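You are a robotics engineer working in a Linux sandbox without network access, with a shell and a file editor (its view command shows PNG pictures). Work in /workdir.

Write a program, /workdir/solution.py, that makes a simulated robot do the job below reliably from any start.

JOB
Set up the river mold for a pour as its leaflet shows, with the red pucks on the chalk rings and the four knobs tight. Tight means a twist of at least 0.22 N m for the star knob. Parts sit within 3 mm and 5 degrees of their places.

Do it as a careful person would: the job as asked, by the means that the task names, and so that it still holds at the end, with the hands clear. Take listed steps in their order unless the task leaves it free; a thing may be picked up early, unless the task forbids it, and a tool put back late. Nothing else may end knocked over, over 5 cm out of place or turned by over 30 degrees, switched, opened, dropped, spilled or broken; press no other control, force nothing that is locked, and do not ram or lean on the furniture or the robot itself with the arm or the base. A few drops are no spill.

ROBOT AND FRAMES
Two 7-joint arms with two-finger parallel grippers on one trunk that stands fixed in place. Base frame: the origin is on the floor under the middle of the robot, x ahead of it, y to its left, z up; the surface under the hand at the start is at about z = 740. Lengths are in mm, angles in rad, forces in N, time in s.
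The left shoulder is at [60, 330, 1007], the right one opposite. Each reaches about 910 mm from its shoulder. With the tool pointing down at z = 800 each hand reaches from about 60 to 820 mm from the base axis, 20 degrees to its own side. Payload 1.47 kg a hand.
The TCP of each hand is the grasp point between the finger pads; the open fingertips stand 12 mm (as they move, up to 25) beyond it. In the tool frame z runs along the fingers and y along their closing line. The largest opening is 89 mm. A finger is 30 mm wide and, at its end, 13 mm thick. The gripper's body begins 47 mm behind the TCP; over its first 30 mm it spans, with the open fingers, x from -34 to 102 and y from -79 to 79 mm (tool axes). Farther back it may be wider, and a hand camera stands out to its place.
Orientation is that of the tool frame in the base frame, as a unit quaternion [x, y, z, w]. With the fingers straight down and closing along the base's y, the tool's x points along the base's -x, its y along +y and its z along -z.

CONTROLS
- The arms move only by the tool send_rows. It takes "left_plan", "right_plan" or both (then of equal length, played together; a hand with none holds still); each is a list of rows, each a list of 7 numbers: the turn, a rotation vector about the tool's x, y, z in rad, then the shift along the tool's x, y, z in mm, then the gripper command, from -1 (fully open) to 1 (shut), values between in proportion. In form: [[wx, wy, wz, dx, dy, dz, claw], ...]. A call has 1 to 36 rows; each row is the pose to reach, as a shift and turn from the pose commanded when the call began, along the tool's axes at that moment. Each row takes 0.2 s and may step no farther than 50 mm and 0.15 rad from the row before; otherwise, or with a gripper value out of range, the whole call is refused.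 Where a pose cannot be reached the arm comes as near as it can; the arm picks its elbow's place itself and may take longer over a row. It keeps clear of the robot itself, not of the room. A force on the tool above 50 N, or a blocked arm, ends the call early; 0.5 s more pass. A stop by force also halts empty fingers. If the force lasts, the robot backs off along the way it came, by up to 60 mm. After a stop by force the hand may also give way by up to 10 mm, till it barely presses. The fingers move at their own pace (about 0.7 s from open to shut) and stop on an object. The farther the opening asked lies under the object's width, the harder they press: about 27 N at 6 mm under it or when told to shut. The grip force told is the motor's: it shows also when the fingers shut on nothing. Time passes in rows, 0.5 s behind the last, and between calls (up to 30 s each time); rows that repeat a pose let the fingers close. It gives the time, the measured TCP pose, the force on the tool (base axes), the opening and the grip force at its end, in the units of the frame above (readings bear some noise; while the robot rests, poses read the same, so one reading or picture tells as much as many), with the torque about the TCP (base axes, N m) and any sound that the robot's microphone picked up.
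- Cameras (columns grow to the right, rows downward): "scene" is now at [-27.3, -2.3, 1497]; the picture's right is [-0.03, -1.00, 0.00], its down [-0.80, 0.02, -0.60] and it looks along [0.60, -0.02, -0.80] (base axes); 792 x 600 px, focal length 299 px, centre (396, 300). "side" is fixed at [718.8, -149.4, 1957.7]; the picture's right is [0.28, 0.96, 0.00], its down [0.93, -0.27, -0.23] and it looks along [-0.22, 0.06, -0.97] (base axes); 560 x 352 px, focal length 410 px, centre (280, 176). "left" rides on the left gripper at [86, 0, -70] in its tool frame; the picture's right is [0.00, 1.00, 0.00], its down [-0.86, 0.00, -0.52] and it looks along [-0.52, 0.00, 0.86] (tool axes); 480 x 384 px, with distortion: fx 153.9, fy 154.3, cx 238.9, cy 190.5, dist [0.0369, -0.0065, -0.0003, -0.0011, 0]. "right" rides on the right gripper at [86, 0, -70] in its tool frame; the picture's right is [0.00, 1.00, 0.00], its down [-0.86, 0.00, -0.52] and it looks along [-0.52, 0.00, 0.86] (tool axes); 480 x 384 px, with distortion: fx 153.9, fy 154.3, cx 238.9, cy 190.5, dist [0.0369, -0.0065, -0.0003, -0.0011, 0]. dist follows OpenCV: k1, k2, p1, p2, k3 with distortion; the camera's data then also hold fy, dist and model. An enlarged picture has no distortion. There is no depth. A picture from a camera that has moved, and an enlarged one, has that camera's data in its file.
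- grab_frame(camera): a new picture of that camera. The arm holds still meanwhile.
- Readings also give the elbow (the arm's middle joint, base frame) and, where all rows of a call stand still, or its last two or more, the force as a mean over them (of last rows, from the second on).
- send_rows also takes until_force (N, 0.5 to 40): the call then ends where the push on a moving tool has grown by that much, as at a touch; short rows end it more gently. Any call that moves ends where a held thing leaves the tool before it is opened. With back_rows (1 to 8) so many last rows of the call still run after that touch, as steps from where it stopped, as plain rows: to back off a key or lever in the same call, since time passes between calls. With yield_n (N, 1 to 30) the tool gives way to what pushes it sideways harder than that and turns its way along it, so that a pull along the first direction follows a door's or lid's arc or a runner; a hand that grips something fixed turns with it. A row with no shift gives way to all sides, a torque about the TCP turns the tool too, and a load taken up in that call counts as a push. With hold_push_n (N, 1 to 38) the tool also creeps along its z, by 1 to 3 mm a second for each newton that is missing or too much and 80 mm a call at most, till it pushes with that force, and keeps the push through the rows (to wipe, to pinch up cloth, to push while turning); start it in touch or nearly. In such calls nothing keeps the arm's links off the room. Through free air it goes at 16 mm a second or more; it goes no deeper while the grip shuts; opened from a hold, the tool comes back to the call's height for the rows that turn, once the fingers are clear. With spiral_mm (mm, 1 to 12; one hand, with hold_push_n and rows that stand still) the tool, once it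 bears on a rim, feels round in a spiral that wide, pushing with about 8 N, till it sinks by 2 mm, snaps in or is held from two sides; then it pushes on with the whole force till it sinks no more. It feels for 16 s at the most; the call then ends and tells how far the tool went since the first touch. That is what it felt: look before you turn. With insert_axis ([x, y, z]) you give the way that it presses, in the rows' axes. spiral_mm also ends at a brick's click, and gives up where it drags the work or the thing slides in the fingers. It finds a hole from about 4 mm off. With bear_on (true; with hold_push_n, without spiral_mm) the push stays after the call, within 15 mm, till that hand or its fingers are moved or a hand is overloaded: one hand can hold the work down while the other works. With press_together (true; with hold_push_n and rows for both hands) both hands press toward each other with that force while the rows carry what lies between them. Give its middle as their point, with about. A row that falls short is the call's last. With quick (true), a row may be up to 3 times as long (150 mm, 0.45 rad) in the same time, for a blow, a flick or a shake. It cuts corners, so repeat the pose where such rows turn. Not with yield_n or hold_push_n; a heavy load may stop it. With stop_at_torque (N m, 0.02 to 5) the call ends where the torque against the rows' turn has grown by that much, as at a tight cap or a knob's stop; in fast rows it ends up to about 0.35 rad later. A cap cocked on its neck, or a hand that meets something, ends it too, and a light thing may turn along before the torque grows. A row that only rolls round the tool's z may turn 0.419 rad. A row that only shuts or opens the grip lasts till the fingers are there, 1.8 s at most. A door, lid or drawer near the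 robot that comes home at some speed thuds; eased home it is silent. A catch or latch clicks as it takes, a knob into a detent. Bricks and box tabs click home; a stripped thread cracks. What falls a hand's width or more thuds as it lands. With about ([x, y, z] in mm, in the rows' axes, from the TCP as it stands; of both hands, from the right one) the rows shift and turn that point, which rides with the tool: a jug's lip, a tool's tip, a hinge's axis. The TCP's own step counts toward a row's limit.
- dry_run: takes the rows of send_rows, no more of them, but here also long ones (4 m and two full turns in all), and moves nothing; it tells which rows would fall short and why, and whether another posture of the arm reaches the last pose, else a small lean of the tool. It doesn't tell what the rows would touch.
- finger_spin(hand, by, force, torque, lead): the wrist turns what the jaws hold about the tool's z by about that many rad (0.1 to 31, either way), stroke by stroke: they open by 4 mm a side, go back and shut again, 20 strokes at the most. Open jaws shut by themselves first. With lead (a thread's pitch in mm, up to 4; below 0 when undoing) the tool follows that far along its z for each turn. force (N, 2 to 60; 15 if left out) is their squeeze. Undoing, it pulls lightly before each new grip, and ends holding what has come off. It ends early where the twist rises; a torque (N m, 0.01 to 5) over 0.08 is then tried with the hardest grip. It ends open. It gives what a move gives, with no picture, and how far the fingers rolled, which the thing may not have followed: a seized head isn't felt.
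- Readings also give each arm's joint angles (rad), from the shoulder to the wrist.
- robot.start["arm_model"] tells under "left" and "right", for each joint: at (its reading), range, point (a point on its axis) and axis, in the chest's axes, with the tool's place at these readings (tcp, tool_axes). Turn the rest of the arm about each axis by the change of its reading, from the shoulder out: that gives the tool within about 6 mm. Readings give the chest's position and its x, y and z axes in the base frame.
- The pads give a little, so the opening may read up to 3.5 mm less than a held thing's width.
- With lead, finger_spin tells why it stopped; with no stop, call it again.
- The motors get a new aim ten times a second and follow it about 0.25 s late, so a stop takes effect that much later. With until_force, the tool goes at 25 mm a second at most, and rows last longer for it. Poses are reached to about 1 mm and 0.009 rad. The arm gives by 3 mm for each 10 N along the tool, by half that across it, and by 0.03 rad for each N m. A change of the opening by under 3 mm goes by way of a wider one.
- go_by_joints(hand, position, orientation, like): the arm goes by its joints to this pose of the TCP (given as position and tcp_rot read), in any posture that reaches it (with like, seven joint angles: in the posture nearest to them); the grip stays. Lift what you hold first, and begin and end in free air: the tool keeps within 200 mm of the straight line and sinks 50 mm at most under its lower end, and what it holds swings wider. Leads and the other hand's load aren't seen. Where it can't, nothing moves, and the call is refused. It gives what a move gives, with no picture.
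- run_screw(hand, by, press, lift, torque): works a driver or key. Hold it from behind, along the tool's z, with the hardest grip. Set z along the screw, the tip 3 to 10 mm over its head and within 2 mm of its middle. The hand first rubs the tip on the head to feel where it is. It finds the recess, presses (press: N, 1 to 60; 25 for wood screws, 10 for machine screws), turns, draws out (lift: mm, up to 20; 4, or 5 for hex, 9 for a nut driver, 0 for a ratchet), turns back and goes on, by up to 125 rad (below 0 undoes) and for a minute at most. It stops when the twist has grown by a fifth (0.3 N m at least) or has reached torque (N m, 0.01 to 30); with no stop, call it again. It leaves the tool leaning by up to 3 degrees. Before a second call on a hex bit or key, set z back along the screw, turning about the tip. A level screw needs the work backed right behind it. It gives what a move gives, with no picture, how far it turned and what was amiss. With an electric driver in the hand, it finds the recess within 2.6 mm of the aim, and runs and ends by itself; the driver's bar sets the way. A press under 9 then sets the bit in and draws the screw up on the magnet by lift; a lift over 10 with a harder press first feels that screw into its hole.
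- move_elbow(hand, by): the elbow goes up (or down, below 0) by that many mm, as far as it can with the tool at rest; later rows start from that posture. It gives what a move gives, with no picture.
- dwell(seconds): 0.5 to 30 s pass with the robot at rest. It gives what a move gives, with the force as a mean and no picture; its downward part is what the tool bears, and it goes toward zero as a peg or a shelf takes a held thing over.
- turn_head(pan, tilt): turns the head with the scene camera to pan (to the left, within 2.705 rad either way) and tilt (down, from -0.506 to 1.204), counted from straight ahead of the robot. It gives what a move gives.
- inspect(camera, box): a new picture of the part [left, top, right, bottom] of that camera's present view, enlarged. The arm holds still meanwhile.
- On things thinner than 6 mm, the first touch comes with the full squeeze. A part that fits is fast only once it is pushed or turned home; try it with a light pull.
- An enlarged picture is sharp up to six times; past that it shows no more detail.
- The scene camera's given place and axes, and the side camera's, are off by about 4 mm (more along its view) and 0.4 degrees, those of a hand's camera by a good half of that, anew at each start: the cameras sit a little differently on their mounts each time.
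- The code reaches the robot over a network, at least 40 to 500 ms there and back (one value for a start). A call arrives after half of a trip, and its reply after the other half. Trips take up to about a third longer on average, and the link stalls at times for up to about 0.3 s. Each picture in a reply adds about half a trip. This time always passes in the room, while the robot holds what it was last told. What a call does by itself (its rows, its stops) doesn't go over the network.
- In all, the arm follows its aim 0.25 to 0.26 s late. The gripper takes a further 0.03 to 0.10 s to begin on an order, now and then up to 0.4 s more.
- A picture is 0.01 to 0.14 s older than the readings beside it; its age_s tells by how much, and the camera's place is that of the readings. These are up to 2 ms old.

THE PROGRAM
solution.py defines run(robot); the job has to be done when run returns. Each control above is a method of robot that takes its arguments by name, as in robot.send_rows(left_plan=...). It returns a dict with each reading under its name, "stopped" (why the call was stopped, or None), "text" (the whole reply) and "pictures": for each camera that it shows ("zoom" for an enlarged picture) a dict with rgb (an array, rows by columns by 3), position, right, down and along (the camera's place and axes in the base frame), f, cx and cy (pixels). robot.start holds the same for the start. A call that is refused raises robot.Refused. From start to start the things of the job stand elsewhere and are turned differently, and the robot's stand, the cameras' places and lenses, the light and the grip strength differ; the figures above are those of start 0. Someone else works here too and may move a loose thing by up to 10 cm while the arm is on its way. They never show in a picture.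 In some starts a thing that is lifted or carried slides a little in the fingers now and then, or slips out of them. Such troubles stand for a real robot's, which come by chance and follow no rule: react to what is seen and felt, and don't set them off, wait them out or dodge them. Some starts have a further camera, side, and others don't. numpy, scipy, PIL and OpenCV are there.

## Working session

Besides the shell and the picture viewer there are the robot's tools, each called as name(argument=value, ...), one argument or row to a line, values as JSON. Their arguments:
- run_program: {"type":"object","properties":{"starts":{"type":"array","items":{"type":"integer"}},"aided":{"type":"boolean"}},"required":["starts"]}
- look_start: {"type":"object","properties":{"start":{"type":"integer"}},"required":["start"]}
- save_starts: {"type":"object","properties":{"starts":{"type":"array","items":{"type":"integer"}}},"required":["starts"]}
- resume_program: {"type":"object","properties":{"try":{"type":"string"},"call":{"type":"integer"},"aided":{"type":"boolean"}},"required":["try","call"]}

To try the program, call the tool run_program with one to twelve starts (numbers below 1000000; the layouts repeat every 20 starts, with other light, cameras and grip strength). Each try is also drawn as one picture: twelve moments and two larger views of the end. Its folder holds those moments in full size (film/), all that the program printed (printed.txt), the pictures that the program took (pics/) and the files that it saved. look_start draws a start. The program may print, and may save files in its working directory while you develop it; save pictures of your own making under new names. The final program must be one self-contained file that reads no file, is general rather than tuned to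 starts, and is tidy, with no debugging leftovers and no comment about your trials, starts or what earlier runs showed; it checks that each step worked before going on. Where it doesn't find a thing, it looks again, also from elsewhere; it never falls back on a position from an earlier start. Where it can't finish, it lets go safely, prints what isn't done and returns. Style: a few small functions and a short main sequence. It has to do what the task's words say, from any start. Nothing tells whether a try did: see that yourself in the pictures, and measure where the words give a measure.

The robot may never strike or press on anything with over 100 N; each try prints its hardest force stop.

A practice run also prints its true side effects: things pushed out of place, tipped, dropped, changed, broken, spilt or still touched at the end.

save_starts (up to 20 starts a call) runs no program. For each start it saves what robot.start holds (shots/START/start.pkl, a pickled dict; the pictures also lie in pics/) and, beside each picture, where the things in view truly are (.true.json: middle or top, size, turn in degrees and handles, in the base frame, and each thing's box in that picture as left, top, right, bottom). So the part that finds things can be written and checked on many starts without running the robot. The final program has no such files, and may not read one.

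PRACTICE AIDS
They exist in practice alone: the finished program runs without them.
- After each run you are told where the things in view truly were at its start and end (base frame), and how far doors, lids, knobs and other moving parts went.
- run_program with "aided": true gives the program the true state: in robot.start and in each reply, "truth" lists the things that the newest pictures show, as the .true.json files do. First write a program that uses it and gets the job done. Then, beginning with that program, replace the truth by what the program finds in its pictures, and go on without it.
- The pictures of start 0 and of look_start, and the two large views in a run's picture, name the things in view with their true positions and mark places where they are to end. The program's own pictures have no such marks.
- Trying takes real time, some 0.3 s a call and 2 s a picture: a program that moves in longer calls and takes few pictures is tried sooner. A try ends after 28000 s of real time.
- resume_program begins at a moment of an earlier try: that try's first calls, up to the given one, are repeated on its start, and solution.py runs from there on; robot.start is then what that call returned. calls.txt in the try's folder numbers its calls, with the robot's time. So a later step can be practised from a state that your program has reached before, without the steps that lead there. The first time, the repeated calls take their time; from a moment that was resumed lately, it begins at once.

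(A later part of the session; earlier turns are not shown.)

```bash
cd /workdir; cat src/e_2handle.py src/f_main.py
```

```text
# ---------------------------------------------------------------- handling a part

TWIST, PITCH = 0.32, 1.25


def travel(bench, arm, target, load=()):
    """Takes the hand up and over to above the target, with the other hand out of the way. Knobs and the level
    go round the mold, since the fingers could not fetch them from under the bars."""
    bench.park(*[other for other in bench.arms if other is not arm])
    above = bench.aloft(target, load)
    if not bench.rise(arm, load):
        raise Trouble(arm.stopped)
    if not len(load) and not bench.way_is_clear(arm, arm.pose, above):
        bench.park(arm)
    goes_round = arm.task and arm.task.part.shape in (KNOB, LEVEL)
    for tool in bench.way_round(arm, above, load) if goes_round else [above]:
        if goes_round: DBG.say('   via', tool[:3, 3] - bench.mold[:3, 3])  #DBG
        if not arm.swing(tool):
            raise Trouble(arm.stopped)


def sight(bench, arm, part, play):
    """Makes sure, with the hand camera, that the part is still where it was seen."""
    picture = arm.look(part.corners(8 + 3 * play))
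    frame, share = settle(part.shape, part.frame, [picture], bench.solids(part), play)
    DBG.fit('sight', part.shape, frame, share, [picture], bench.solids(part))  #DBG
    DBG.say('sight', part.shape.name, round(share, 2), six(offset(part.frame, frame)), DBG.k)  #DBG
    if share < (0.45 if part.shape.is_long and not part.has_toppled else 0.3):
        raise Trouble(f"a {part.shape.name} is not where it was")
    part.frame = frame


def grasp(bench, move):
    """Brings the fingers round the part, from above it, and shuts them."""
    arm, part, hold = move.arm, move.part, move.hold
    part.frame = move.pick.frame
    arm.open_to(move.pick.opening + 6)
    sight(bench, arm, part, 3.0)
    arm.move(backed(part.frame @ hold.tool, hold.depth + 8), until_force=5)
    sight(bench, arm, part, 1.5)
    arm.open_to(move.pick.opening)
    arm.move(part.frame @ hold.tool, until_force=4)
    DBG.say('at grasp', six(offset(part.frame @ hold.tool, arm.pose)))  #DBG
    if arm.stopped and offset(arm.pose, part.frame @ hold.tool)[2] > 3:
        raise Trouble(f"the fingers did not get down to a {part.shape.name}")
    arm.open_to(0)
    DBG.say('width', arm.width)  #DBG
    arm.task, move.in_hand = move, inverse(hold.tool)
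    if abs(arm.width - hold.width + 1) > 5:
        let_go(move)
        raise Trouble(f"the fingers missed a {part.shape.name}")


def take_hold(bench, move):
    travel(bench, move.arm, backed(move.pick.tool, move.hold.depth + 8))
    grasp(bench, move)


def lift(move):
    if not move.arm.move(raised(move.arm.pose, 25), pace=8):
        raise Trouble(move.arm.stopped)


def measure(bench, arm, part, anchor, play, variants=()):
    """Fits the part to pictures of the hand camera and the head; the anchor gives the guess of its pose."""
    shape, part.frame = part.shape, anchor()
    pictures = [arm.look(bench.plate.corners(8)), arm.look(part.corners(14))]
    bench.register(arm, pictures)
    pictures = [pictures[1], bench.head_view(part.corners(14))]
    closing, fits = np.abs(arm.pose[:3, 1] @ part.frame[:3, :3]), []
    for play, variant in [(play, flat()), (5, flat()), *[(3, variant) for variant in variants]]:
        if shape.is_long:
            turns = 0.0007, *np.maximum(closing[1:], 0.4) * play / shape.half[0]
        else:
            turns = 0.002, 0.002, 0.04 * play * shape.period + 0.001
        guess, spread = anchor() @ variant, (play, play, play if arm.is_holding else 1.5, *turns)
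        frame, share = fit(shape, guess, spread, pictures, bench.solids(part))
        fits.append((frame, share, share - 0.008 * norm(offset(guess, frame)[:3]) - 0.03 * bool(fits)))
    part.frame, share, _ = max(fits, key=lambda entry: entry[2])
    DBG.fit('watch', part.shape, part.frame, share, pictures, bench.solids(part))  #DBG
    DBG.note = f'{fits[0][1]:.2f} {share:.2f} moved {six(offset(anchor(), part.frame))} {DBG.k}'  #DBG
    return share


def watch(bench, move, play=1.0):
    """Measures how the part sits in the fingers; gives the height of its highest point over its landing."""
    arm, part = move.arm, move.part
    if not arm.is_holding:
        raise Trouble(f"a {part.shape.name} has slipped from the fingers")
    tool = move.hold.tool
    pivots = [tool @ pose(turn=(0, angle, 0)) @ inverse(tool) for angle in (-0.24, -0.12, 0.12, 0.24)]
    measure(bench, arm, part, lambda: arm.pose @ move.in_hand, play, pivots if play > 1 and part.shape.is_long else ())
    DBG.say('watch', DBG.note, 'off', six(offset(move.place.frame, part.frame)))  #DBG
    move.in_hand = inverse(arm.pose) @ part.frame
    return (part.corners()[:, 2] - part.shape.corners(move.place.frame)[:, 2]).max()


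def steer(move, height, pace=25.0):
    """Brings the held part to that height over its landing, or as far as it goes without a push."""
    move.arm.move(raised(move.place.frame, height) @ inverse(move.in_hand), pace, until_force=4)


def jiggle(move):
    """Bears lightly on the held part and moves it about its place, so that it finds its way in."""
    arm, frame, size = move.arm, move.part.frame, move.part.shape.half[0]
    level = raised(move.place.frame, frame[2, 3] - move.place.frame[2, 3])
    turns = np.arange(1, 31) / 30
    sway = 1.5 * np.sin(turns * PI) ** 0.5
    poses = [level @ flat(r * math.cos(a), r * math.sin(a), 0, min(r / size, 0.015) * math.sin(0.6 * a))
             for r, a in zip(sway, turns * 8 * PI)]
    arm.rows([offset(arm.pose, way @ inverse(move.in_hand)) for way in poses], hold_push_n=3.5,
             insert_axis=(-arm.pose[2, :3]).tolist())


def insert(bench, move):
    """Lowers the held part from above its seat into it; tells whether it went in."""
    for attempt in range(3):
        if attempt:
            jiggle(move)
            watch(bench, move)
        steer(move, -2, pace=3 if move.seat.entry < 20 else 25)
        if watch(bench, move) < (min(2.6, move.seat.entry / 2) or 6):
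            return True
    return False


def aim(bench, move):
    """Nothing guides a puck: it is stood on the slab, where its height is known, till it is on its ring."""
    arm, part, ring = move.arm, move.part, move.place.frame
    for attempt in range(6):
        steer(move, -4, pace=2)
        watch(bench, move)
        ray = part.frame[:3, 3] - (arm.pose @ HAND_CAMERA)[:3, 3]
        part.frame = pose(ray * (ring[2, 3] - part.frame[2, 3]) / ray[2]) @ part.frame
        move.in_hand = inverse(arm.pose) @ part.frame
        DBG.say('aim', (part.frame - ring)[:3, 3])  #DBG
        if apart(part.frame, ring) < 1 + attempt / 5:
            return
        steer(move, 3)


def set_down(bench, move):
    """Carries the held part to its landing."""
    travel(bench, move.arm, move.place.tool, move.load)
    watch(bench, move, 2)
    for _ in range(3):
        steer(move, move.seat.entry + 6)
        watch(bench, move)
        if insert(bench, move):
            return
    raise Trouble(f"a {move.part.shape.name} does not go into its place")


def let_go(move):
    arm = move.arm
    arm.open_to(move.place.opening)
    arm.task = None
    arm.move(backed(arm.pose, move.hold.depth + 12), pace=8)
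    arm.move(raised(arm.pose, 25))


def hand_over(bench, offer):
    """Gives the held part to the other hand, which takes it from the top; gives that hand's move."""
    giver, part = offer.arm, offer.part
    travel(bench, giver, offer.place.tool, offer.load)
    watch(bench, offer, 2)
    move = first_move(bench, [takeovers(bench, offer)])
    if move is None:
        raise Trouble(f"the other hand cannot take over a {part.shape.name}")
    move.arm.swing(backed(move.pick.tool, 160))
    move.arm.move(backed(move.pick.tool, 80))
    grasp(bench, move)
    let_go(offer)
    giver.move(backed(giver.pose, 80))
    return move


def drag(bench, move):
    """Draws a part along with the fingertips on its top."""
    arm, part, hold = move.arm, move.part, move.hold
    part.frame = move.pick.frame
    travel(bench, arm, move.pick.tool)
    arm.open_to(hold.width)
    arm.move(raised(part.frame @ hold.tool, 25), until_force=4)
    sight(bench, arm, part, 2.0)
    arm.move(raised(part.frame @ hold.tool, -3), until_force=3)
    step = offset(arm.pose, move.place.frame @ inverse(part.frame) @ arm.pose) * (1, 1, 0, 0, 0, 1)
    arm.rows([np.zeros(6)] * 3 + [step * (i + 1) / 12 for i in range(12)], hold_push_n=6)
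    part.frame = move.place.frame
    arm.move(raised(arm.pose, 45), pace=10)
    sight(bench, arm, part, 5.0)


def tighten(bench, move):
    """Screws the held knob down till it resists with the twist asked for."""
    arm = move.arm
    for _ in range(6):
        arm.read(arm.robot.finger_spin(hand=arm.side, by=31, force=15, torque=TWIST, lead=PITCH))
        arm.opening = arm.width
        DBG.say('spin', arm.pose[:3, 3], arm.stopped)  #DBG
        if arm.stopped:
            break
    if "twist" not in (arm.stopped or ""):
        raise Trouble("a knob does not get tight")


def check(bench, move):
    """Measures where the part has come to rest, and notes whether that is in its place."""
    part, level = move.part, move.seat.frame[2, 3]
    if part.has_toppled and not move.hold.depth:
        return
    guess = raised(part.frame, level - move.seat.landing[2, 3])
    turns = [flat(yaw=-0.42), flat(yaw=0.42)] if part.shape is KNOB else ()
    share = measure(bench, move.arm, part, lambda: guess, 1.5, turns)
    DBG.say('check', DBG.note, 'off', six(offset(move.place.frame, part.frame)), 'at', part.frame[:3, 3])  #DBG
    if share < 0.4 or part.has_toppled:
        raise Trouble(f"a {part.shape.name} does not stand upright where it was let go")
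    if abs(part.frame[2, 3] - level) < 5 and tilt_of(part.frame) < 0.06:
        part.frame = flat(*part.frame[:2, 3], level, yaw_of(part.frame))
    part.is_seated = any(seat.has(part) for seat in empty_seats(bench, part.shape))
    if move.seat.entry and part.shape is not SLAB and not part.is_seated:
        bench.setbacks[part.shape] += 1


# ---------------------------------------------------------------- the job

MOST_MOVES, MOST_SETBACKS = 90, 30
FINISH = {PUCK: aim, KNOB: tighten}


def carry_out(bench, move):
    """Makes the move; gives the move that ends it, which is the other hand's if that took over."""
    if not move.hold.depth:
        drag(bench, move)
        return move
    take_hold(bench, move)
    if not move.starts_in_seat:
        lift(move)
        move = move if move.seat else hand_over(bench, move)
        set_down(bench, move)
    elif move.part.shape in WALLS:
        insert(bench, move)
    if move.seat.entry and move.part.shape in FINISH:
        FINISH[move.part.shape](bench, move)
    let_go(move)
    return move


def put_aside(bench, move):
    """Sets a held part down where it came from or on a free spot; failing that, on whatever lies below it."""
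    arm = move.arm
    places = [move.pick]
    if move.pick.frame[2, 3] > SAFE_Z:
        places = [place for spot in free_spots(bench, move.part)
                  for place in stances(bench, arm, move.part, spot.frame, move.hold)]
    for place in places[:1]:
        move.place, move.seat = place, Seat(place.frame)
        with contextlib.suppress(Trouble, bench.robot.Refused):
            return set_down(bench, move)
    if arm.is_holding:
        arm.move(raised(arm.pose, TABLE + 25 - arm.pose[2, 3]), until_force=4)


def empty_hands(bench):
    """Lets go of whatever is held, safely; of two hands on one part, the one that came last lets go first."""
    for task in sorted((arm.task for arm in bench.arms if arm.task), key=lambda task: task.seat is None):
        if task.arm.is_holding and not all(arm.task for arm in bench.arms):
            put_aside(bench, task)
        task.part.frame = task.arm.pose @ task.in_hand
        let_go(task)


def recover(bench, parts):
    """Empties the hands after a trouble, and looks anew for the parts that it concerned."""
    empty_hands(bench)
    for part in parts:
        DBG.say('part at', part.frame[:3, 3])  #DBG
        bench.forget(part)
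    bench.take_stock()


def next_shape(bench):
    """The first shape, in the leaflet's order, that still has an empty seat."""
    return next((shape for shape in KIT if empty_seats(bench, shape)), None)


def place_one(bench, shape):
    """Makes one move toward seating a part of this shape, and recovers if that fails."""
    parts, weight = bench.loose(shape), MOST_SETBACKS // 3
    try:
        move = choose_move(bench, shape)
        DBG.say('MOVE' if move.hold.depth else 'MOVE drag', move.part.shape.name, move.arm.side, move.part.frame[:3, 3], round(tilt_of(move.part.frame), 2), '->', move.place.frame[:3, 3], round(move.cost, 1))  #DBG
        parts, shape, weight = [move.part], move.part.shape, 1
        check(bench, carry_out(bench, move))
    except (Trouble, bench.robot.Refused, ValueError) as trouble:
        print(f"Trying again with a {shape.name}: {trouble}.")
        DBG.say('TROUBLE', repr(trouble))  #DBG
        bench.setbacks[shape] += weight
        recover(bench, parts)


def assemble(bench):
    """Seats one part after another, and looks over everything again once the slabs, the pucks or all are in."""
    for _ in range(MOST_MOVES):
        shape = next_shape(bench)
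        if shape is None or sum(bench.setbacks.values()) > MOST_SETBACKS:
            return
        DBG.save(bench, shape.name)  #DBG
        place_one(bench, shape)
        if shape in (SLAB, PUCK, LEVEL) and next_shape(bench) is not shape:
            bench.take_stock()


def wind_up(bench):
    """Takes the hands clear, and tells what is not done."""
    DBG.save(bench, 'end')  #DBG
    for step in (empty_hands, Bench.park):
        with contextlib.suppress(Trouble, bench.robot.Refused):
            step(bench)
    for shape, count in KIT.items():
        undone = count - sum(part.shape is shape and part.is_seated for part in bench.parts)
        if undone:
            print(f"Not done: {shape.name}, {undone} of {count} not in place.")


def run(robot):
    bench = Bench(robot)
    DBG.bench = bench  #DBG
    try:
        bench.find_plate()
        bench.calibrate()
        bench.take_stock()
        assemble(bench)
    except (Trouble, robot.Refused) as trouble:
        print(f"Stopped: {trouble}.")
        DBG.say('GIVE UP', trouble)  #DBG
    finally:
        wind_up(bench)
```

```bash
cd /workdir; cat src/d_bench.py; grep -n "OUT OF REACH" runs/030_start72/log.txt | cut -c1-3000
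```

```text
# ---------------------------------------------------------------- the bench

WORK_AREA = ((250, 900), (-780, 620))
SEARCH_SITES = np.array([(x, y) for x in (400, 660) for y in (-560, -280, 0, 280, 500)], float)
STUDS = [(x, y) for y in (75, -75) for x in (90, -90)]
SAFE_Z = TABLE + 123
SURE, CERTAIN = 0.6, 0.75


class Part:
    def __init__(self, shape, frame):
        self.shape, self.frame, self.is_seated = shape, frame, False

    def corners(self, margin=0.0):
        return self.shape.corners(self.frame, margin)

    @property
    def has_toppled(self):
        return tilt_of(self.frame) > (0.7 if self.shape.is_long else 0.1)

    @property
    def is_overturned(self):
        return tilt_of(self.frame) > 2.2


class Bench:
    """What is known of the mold and of the parts, and the ways to look at them."""

    def __init__(self, robot):
        self.robot = robot
        self.arms = [Arm(robot, "left"), Arm(robot, "right")]
        self.head, self.head_frame = Camera(robot, "scene"), None
        self.plate, self.studs, self.leaflet, self.parts = None, [], None, []
        self.last_seen, self.setbacks = collections.defaultdict(list), collections.Counter()

    @property
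    def mold(self):
        return self.plate.frame

    def things(self, but=None):
        return [thing for thing in (self.plate, *self.studs, *self.parts) if thing is not but]

    def solids(self, but=None):
        return [thing.shape.solid(thing.frame) for thing in self.things(but)]

    def clearance(self, points, but=None):
        """How far the points keep from the things on the table and from the leaning leaflet."""
        low, high = points.min(axis=0) - ROOMY, points.max(axis=0) + ROOMY
        near = [thing for thing in self.things(but)
                if norm(np.clip(thing.frame[:3, 3], low, high) - thing.frame[:3, 3]) < thing.shape.reach]
        return min([thing.shape.clearance(thing.frame, points) for thing in near] + [self.off_leaflet(points).min()])

    def off_leaflet(self, points):
        """How far each point keeps from the leaflet."""
        if self.leaflet is None:
            return np.full(len(points), ROOMY)
        along, behind, above = carry_points(inverse(self.leaflet), points).T
        return np.maximum(np.abs(along) - 215, 0.5 * above - 0.87 * (behind + 22)).clip(max=ROOMY)

    def aloft(self, tool, load=()):
        """The tool's pose straight above, where the hand and its load (points in its frame) clear everything."""
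        points = np.vstack([hand_points(18), *load])
        return raised(tool, max(0, SAFE_Z - carry_points(tool, points)[:, 2].min()))

    def way_is_clear(self, arm, start, end, load=()):
        points = np.vstack([hand_points(60), *load])
        way = [arm.drawn_in(arm.between(start, end, share)) for share in np.linspace(0.1, 0.9, 9)]
        return all(self.off_leaflet(carry_points(tool, points)).min() > 15 for tool in way)

    def way_round(self, arm, end, load):
        """The poses that lead to the end round the mold rather than over it, if there is such a way."""
        def corner(x, y, share):
            tool = arm.between(arm.pose, end, share)
            old, new = tool[:3, 3] - arm.shoulder, carry_points(self.mold, (x, y, 0)) - arm.shoulder
            turned = flat(yaw=math.atan2(new[1], new[0]) - math.atan2(old[1], old[0])) @ tool
            turned[:2, 3] = (arm.shoulder + new)[:2]
            return turned

        def length(way):
            legs = list(zip([arm.pose, *way], way))
            if not all(arm.posture(tool) is not None for tool in way[:-1]) or not all(
                    self.way_is_clear(arm, *leg, load) for leg in legs):
                return math.inf
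            line = np.array([arm.between(*leg, share)[:3, 3] for leg in legs for share in np.linspace(0, 1, 16)])
            is_over = (np.abs(carry_points(inverse(self.mold), line)[1:, :2]) < (66, 142)).all(axis=1)
            return norm(np.diff(line, axis=0)) @ (1 + 15 * is_over)

        corners = list(itertools.product((120, -120), (190, -190)))
        return min([[end]] + [[corner(x, y, 0.5), end] for x, y in corners]
                   + [[corner(x, y, 0.3), corner(-x, y, 0.7), end] for x, y in corners], key=length)

    def rise(self, arm, load=()):
        """Lifts the hand till it and its load are clear of everything; tells whether nothing stopped it."""
        top = self.aloft(arm.pose, load)
        height = top[2, 3] - arm.pose[2, 3]
        if height < 3:
            return True
        if arm.posture(top, 8) is None and height > 50 and not arm.move(raised(arm.pose, 45)):
            return False
        return arm.move(arm.drawn_in(top))

    def park(self, *arms):
        for arm in arms or self.arms:
            if not arm.parked and not arm.task:
                self.rise(arm)
                arm.parked = arm.swing(pointing_down((250, 560 * arm.sign, 1000), 0))

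    def head_view(self, points):
        picture = self.head.shoot(self.head_frame, points)
        picture.frame, picture.arm_solids = self.head_frame, [solid for arm in self.arms for solid in arm.solids()]
        return picture

    def look_around(self, site, radius):
        """Pictures of a site on the table from two sides with a hand camera, and with the head."""
        points = [(site[0] + x, site[1] + y, TABLE + 20) for x, y in circle(radius, count=8)]
        arm, other = sorted(self.arms, key=lambda arm: norm(arm.shoulder[:2] - site[:2]))
        self.park(other)
        self.rise(arm)
        pictures = []
        for turn in (PI / 2, -PI / 2):
            x, y = site[:2] - arm.shoulder[:2]
            arm.swing(pointing_down((*site[:2], TABLE + 240), math.atan2(y, x) + turn))
            pictures.append(arm.look(points))
            if norm(site[:2] - self.mold[:2, 3]) < 100 < radius:
                self.register(arm, pictures[-1:])
        self.park(arm)
        return pictures + [self.head_view(points)]

    def survey_views(self):
        self.park()
        (x0, x1), (y0, y1) = WORK_AREA
        return [self.head_view(list(itertools.product((x0, x1), (y - 30, y + (y1 - y0) / 3 + 30), (TABLE, TABLE + 45))))
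                for y in np.linspace(y0, y1, 4)[:-1]]

    def find_plate(self):
        """Finds the base plate with the head, turning it further if need be."""
        for pan in (-0.1, 0.2, -0.4):
            self.robot.turn_head(pan=pan, tilt=0.93)
            self.head_frame = Picture(self.robot.grab_frame(camera="scene")["pictures"]["scene"]).given
            pictures = self.survey_views()
            guesses = candidates(PLATE, pictures, ((330, 720), (-400, 300)), TABLE + PLATE.height)[:3]
            fits = [fit_plate(guess @ flat(yaw=yaw), pictures) for guess in guesses for yaw in (0, PI)]
            frame, share = max(fits, key=lambda entry: entry[1], default=(None, 0))
            DBG.say('plate', frame[:3, 3], [round(entry[1], 3) for entry in fits])  #DBG
            if share > CERTAIN:
                self.plate = Part(PLATE, flat(*frame[:2, 3], TABLE + PLATE.height, yaw_of(frame)))
                self.head_frame = self.mold @ inverse(frame) @ self.head_frame
                return
        raise Trouble("the base plate is not to be seen")

    def plate_views(self, arm):
        """The hand camera's given pose and the plate as seen from it, with the wrist turned four ways."""
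        views = []
        toward = self.mold[:3, 3] - arm.shoulder
        for turn in (2.4, 0.8, -0.8, -2.4):
            yaw = math.atan2(toward[1], toward[0]) + turn
            arm.swing(pointing_down(self.mold[:3, 3] + (0, 0, 150), yaw))
            picture = arm.look(self.plate.corners(15))
            frame, share = fit_plate(self.mold, [picture])
            DBG.say('cal', round(share, 2), six(offset(self.mold, frame)))  #DBG
            DBG.fit('cal', PLATE, frame, share, [picture], arm.solids())  #DBG
            if share > CERTAIN:
                views.append((picture.given, inverse(picture.frame) @ frame))
                white = np.median(top_colours(PLATE, frame, [picture]), axis=0) * arm.camera.white
        if len(views) < 3:
            raise Trouble(f"the {arm.side} hand camera does not show the base plate")
        arm.camera.white = white
        self.park(arm)
        return views

    def calibrate(self):
        """Works out where the plate truly is and how the cameras sit on their mounts."""
        views = [self.plate_views(arm) for arm in self.arms]
        reading, mounting = np.repeat([0.5, 0.0015], 3), np.repeat([2.0, 0.0035], 3)

        def misses(x):
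            mold = self.mold @ flat(x[0], x[1], 0, x[2])
            return np.concatenate([offset(nudged(given, mount), mold @ inverse(seen)) / reading
                                   for mount, own in zip((x[3:9], x[9:]), views) for given, seen in own]
                                  + [x[3:9] / mounting, x[9:] / mounting])

        x = least_squares(misses, np.zeros(15), x_scale=np.r_[1, 1, 0.003, mounting, mounting]).x
        DBG.say('calibration', x * np.r_[1, 1, 1000, 1, 1, 1, 1000, 1000, 1000, 1, 1, 1, 1000, 1000, 1000], misses(x).reshape(-1, 6).std(0))  #DBG
        shift = self.mold @ flat(x[0], x[1], 0, x[2]) @ inverse(self.mold)
        self.plate.frame, self.head_frame = shift @ self.mold, shift @ self.head_frame
        for arm, mount in zip(self.arms, (x[3:9], x[9:])):
            arm.camera.mount = nudged(np.eye(4), mount)
        self.studs = [Part(shape, self.mold @ flat(x, y, shape.height)) for x, y in STUDS for shape in (STUD, NUT)]
        picture = self.head_view(self.plate.corners(25))
        frame, share = fit(PLATE, self.mold, (2, 2, 4, 0.01, 0.01, 0.005), [picture], self.solids(self.plate))
        picture.frame = self.head_frame = self.mold @ inverse(frame) @ picture.frame
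        DBG.fit('head', PLATE, self.mold, share, [picture], self.solids(self.plate))  #DBG
        DBG.say('mold', self.mold[:3, 3], yaw_of(self.mold), 'head', offset(picture.given, self.head_frame) * [1, 1, 1, 1000, 1000, 1000])  #DBG
        DBG.say('head share', round(share, 2))  #DBG
        if share < CERTAIN:
            raise Trouble("the head camera does not show the base plate")
        self.head.white = np.median(top_colours(PLATE, self.mold, [picture]), axis=0) * self.head.white

    def is_free(self, shape, frame, but=None, room=-3):
        """Whether a part could be there with that much room beside it."""
        points, outward = carry_points(frame, shape.skin[:, :3]), shape.skin[:, 3:] @ frame[:3, :3].T
        sides = (points[:, 2] > points[:, 2].min() + 3) & (np.abs(outward[:, 2]) < 0.5)
        return all(self.clearance((points + by * outward)[sides], but) > 0 for by in np.arange(room, -4, -7))

    def search(self, shape, pictures, area):
        """The poses, best first, of unknown parts of this shape that stand on the table or where one was last."""
        solids, found, count = self.solids(), [], self.missing(shape)
        guesses = self.last_seen[shape][-1:] + candidates(shape, pictures, area, TABLE + shape.height)
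        guesses = (guess for guess in guesses if self.is_free(shape, guess))
        for guess in itertools.islice(guesses, count + 6):
            frame, share = settle(shape, guess, pictures, solids)
            if shape is LONG_WALL:
                side = max((frame, frame @ flat(yaw=PI)), key=lambda way: spot_contrast(shape, way, pictures, solids))
                frame, share = settle(shape, side, pictures, solids)
            found.append((likeness(shape, frame, share, pictures, solids), frame))
        DBG.say('search', shape.name, ' '.join(f'{q:.2f}({g[0,3]:.0f},{g[1,3]:.0f},{np.degrees(yaw_of(g)):.0f})' for q, g in sorted(found, key=lambda entry: -entry[0])[:count + 3]))  #DBG
        return [frame for sureness, frame in sorted(found, key=lambda entry: -entry[0]) if sureness > SURE]

    def survey(self):
        """Looks over the mold and the table: forgets the parts that have gone, and adds those that stand about."""
        close = self.look_around(self.mold[:2, 3], 190) if any(part.is_seated for part in self.parts) else []
        pictures = self.survey_views()
        if self.leaflet is None:
            x, y = self.mold[:2, 3]
            feet = candidates(LEAFLET_FOOT, pictures, ((x + 200, x + 420), (y - 250, y + 250)), TABLE)
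            self.leaflet = next((foot @ flat(yaw=PI) for foot in feet if abs(yaw_of(foot) - PI / 2) < 0.4), None)
        for part in [part for part in self.parts if not (part.is_seated and part.shape in (BAR, KNOB, LEVEL))]:
            self.review(part, close if part.is_seated else pictures)
        for shape in KIT:
            self.add_standing(shape, pictures, WORK_AREA)

    def review(self, part, pictures):
        """Notes it if the pictures show that a part has been moved, or that a long wall leans in its groove."""
        shape, solids = part.shape, self.solids(part)
        rim = carry_points(part.frame, np.c_[shape.rim.data, np.zeros(shape.rim.n)])
        if np.any([picture.sees(rim, solids) for picture in pictures], axis=0).mean() < 0.7:
            return
        leans = (0, 0.1, 0.19, 0.36) if shape is LONG_WALL and part.is_seated else (0,)
        guesses = [part.frame @ pose((0, 0, -shape.height), (lean, 0, 0)) @ flat(z=shape.height) for lean in leans]
        frame, share = max((settle(shape, guess, pictures, solids) for guess in guesses), key=lambda entry: entry[1])
        sureness = share if part.has_toppled else likeness(shape, frame, share, pictures, solids)
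        shift = offset(part.frame, frame)[:3] * ((0, 1, 0) if shape in WALLS and part.is_seated else 1)
        DBG.say('review', part.shape.name, 'seated' if part.is_seated else 'loose', round(share, 2), round(sureness, 2), six(offset(part.frame, frame)))  #DBG
        if sureness < (0.3 if part.is_seated or tilt_of(part.frame) > 0.1 else 0.5):
            self.forget(part)
        elif share > SURE and norm(shift) > 2.5:
            part.frame, part.is_seated = frame, False

    def forget(self, part):
        self.parts = [other for other in self.parts if other is not part]
        self.last_seen[part.shape].append(part.frame)

    def loose(self, shape):
        return [part for part in self.parts if part.shape is shape and not part.is_seated]

    def missing(self, shape):
        return KIT[shape] - sum(part.shape is shape for part in self.parts)

    def add_standing(self, shape, pictures, area):
        """Adds the parts that stand about. A round one that was lost gets a closer look: it may lie on its side."""
        for frame in self.search(shape, pictures, area) if self.missing(shape) else ():
            if not self.missing(shape) or not self.is_free(shape, frame):
                continue
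            if self.last_seen[shape] and shape in (PUCK, LEVEL):
                self.add_from_close(shape, frame)
            else:
                self.parts.append(Part(shape, frame))

    def can_rest(self, shape, middles):
        """Which of these places for a part's middle lie before the leaflet and near something that bears it."""
        reach = math.hypot(shape.half[0], shape.height / 2) + 2
        borne = middles[:, 2] < TABLE + reach
        skins = cKDTree(np.vstack([carry_points(thing.frame, thing.shape.skin[:, :3]) for thing in self.things()]))
        borne[~borne] = skins.query(middles[~borne], distance_upper_bound=reach)[0] < reach
        return borne & (self.off_leaflet(middles) > 0)

    def locate(self, shape, pictures, site, radius):
        """The likeliest pose of a part that lies near the site, and how sure that is."""
        solids, rated = self.solids(), []
        for score, guess in hunt(shape, pictures, self.things(), self.can_rest, site, radius):
            for frame in (guess, shape.flipped(guess)):
                for play in (2.5, 1.0):
                    frame, share = fit(shape, frame, (play, play, play, *0.8 * play / shape.levers), pictures, solids)
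                skin = carry_points(frame, np.vstack([shape.skin[:, :3], shape.points]))
                gap = min(self.clearance(skin), skin[:, 2].min() - TABLE)
                share *= 1 + telltales(shape, frame, pictures, solids)
                sureness = share + 0.4 * score - 0.03 * max(0, abs(gap) - 3)
                rated.append((sureness * (self.clearance((frame @ shape.middle)[None, :3, 3]) > 0), frame))
                DBG.rated = rated  #DBG
        sureness, frame = max(rated, key=lambda entry: entry[0])
        return at_rest(shape, frame), sureness

    def add_from_close(self, shape, frame):
        """Adds a part that seems to be about there, in the pose that a closer look shows, if it does."""
        site = (frame @ shape.middle)[:2, 3]
        pictures = self.look_around(site, norm(shape.half) + 40)
        frame, sureness = self.locate(shape, pictures, site, 25)
        DBG.fit('near', shape, frame, sureness, pictures, self.solids())  #DBG
        DBG.say('hunted', shape.name, round(sureness, 2), (frame @ shape.middle)[:3, 3], round(tilt_of(frame), 2), DBG.k)  #DBG
        if sureness > SURE:
            self.parts.append(Part(shape, frame))

    def add_fallen(self, shape, pictures, site):
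        """Adds a part that lies near the site in any pose."""
        DBG.hunt(self, shape, pictures, site)  #DBG
        frame, sureness = self.locate(shape, pictures, site, 220)
        DBG.fit('far', shape, frame, sureness, pictures, self.solids())  #DBG
        if sureness > 0.35:
            self.add_from_close(shape, frame)

    def find(self, shape):
        """Looks with the hand cameras for parts that the head does not show: where one was last, then all over."""
        last = [self.mold @ flat(160), *self.last_seen[shape]][-1][:2, 3]
        for site in [last, *sorted(SEARCH_SITES, key=lambda site: norm(site - last))]:
            if self.missing(shape):
                pictures = self.look_around(site, 220)
                self.add_standing(shape, pictures, site[:, None] + (-220, 220))
            if self.missing(shape):
                self.add_fallen(shape, pictures, site)

    def take_stock(self):
        self.survey()
        for shape in KIT:
            self.find(shape)

    def register(self, arm, pictures):
        """Corrects the arm's pose, and that of its pictures, by where these show the base plate."""
        spread = (0.7, 0.7, 0.7, 0.002, 0.002, 0.002)
        frame, share = fit(PLATE, self.mold, spread, pictures, self.solids(self.plate))
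        DBG.fit('reg', PLATE, frame, share, pictures, self.solids(self.plate))  #DBG
        if share > 0.4:
            correction = self.mold @ inverse(frame)
            arm.pose = correction @ arm.pose
            for picture in pictures:
                picture.frame = correction @ picture.frame
```

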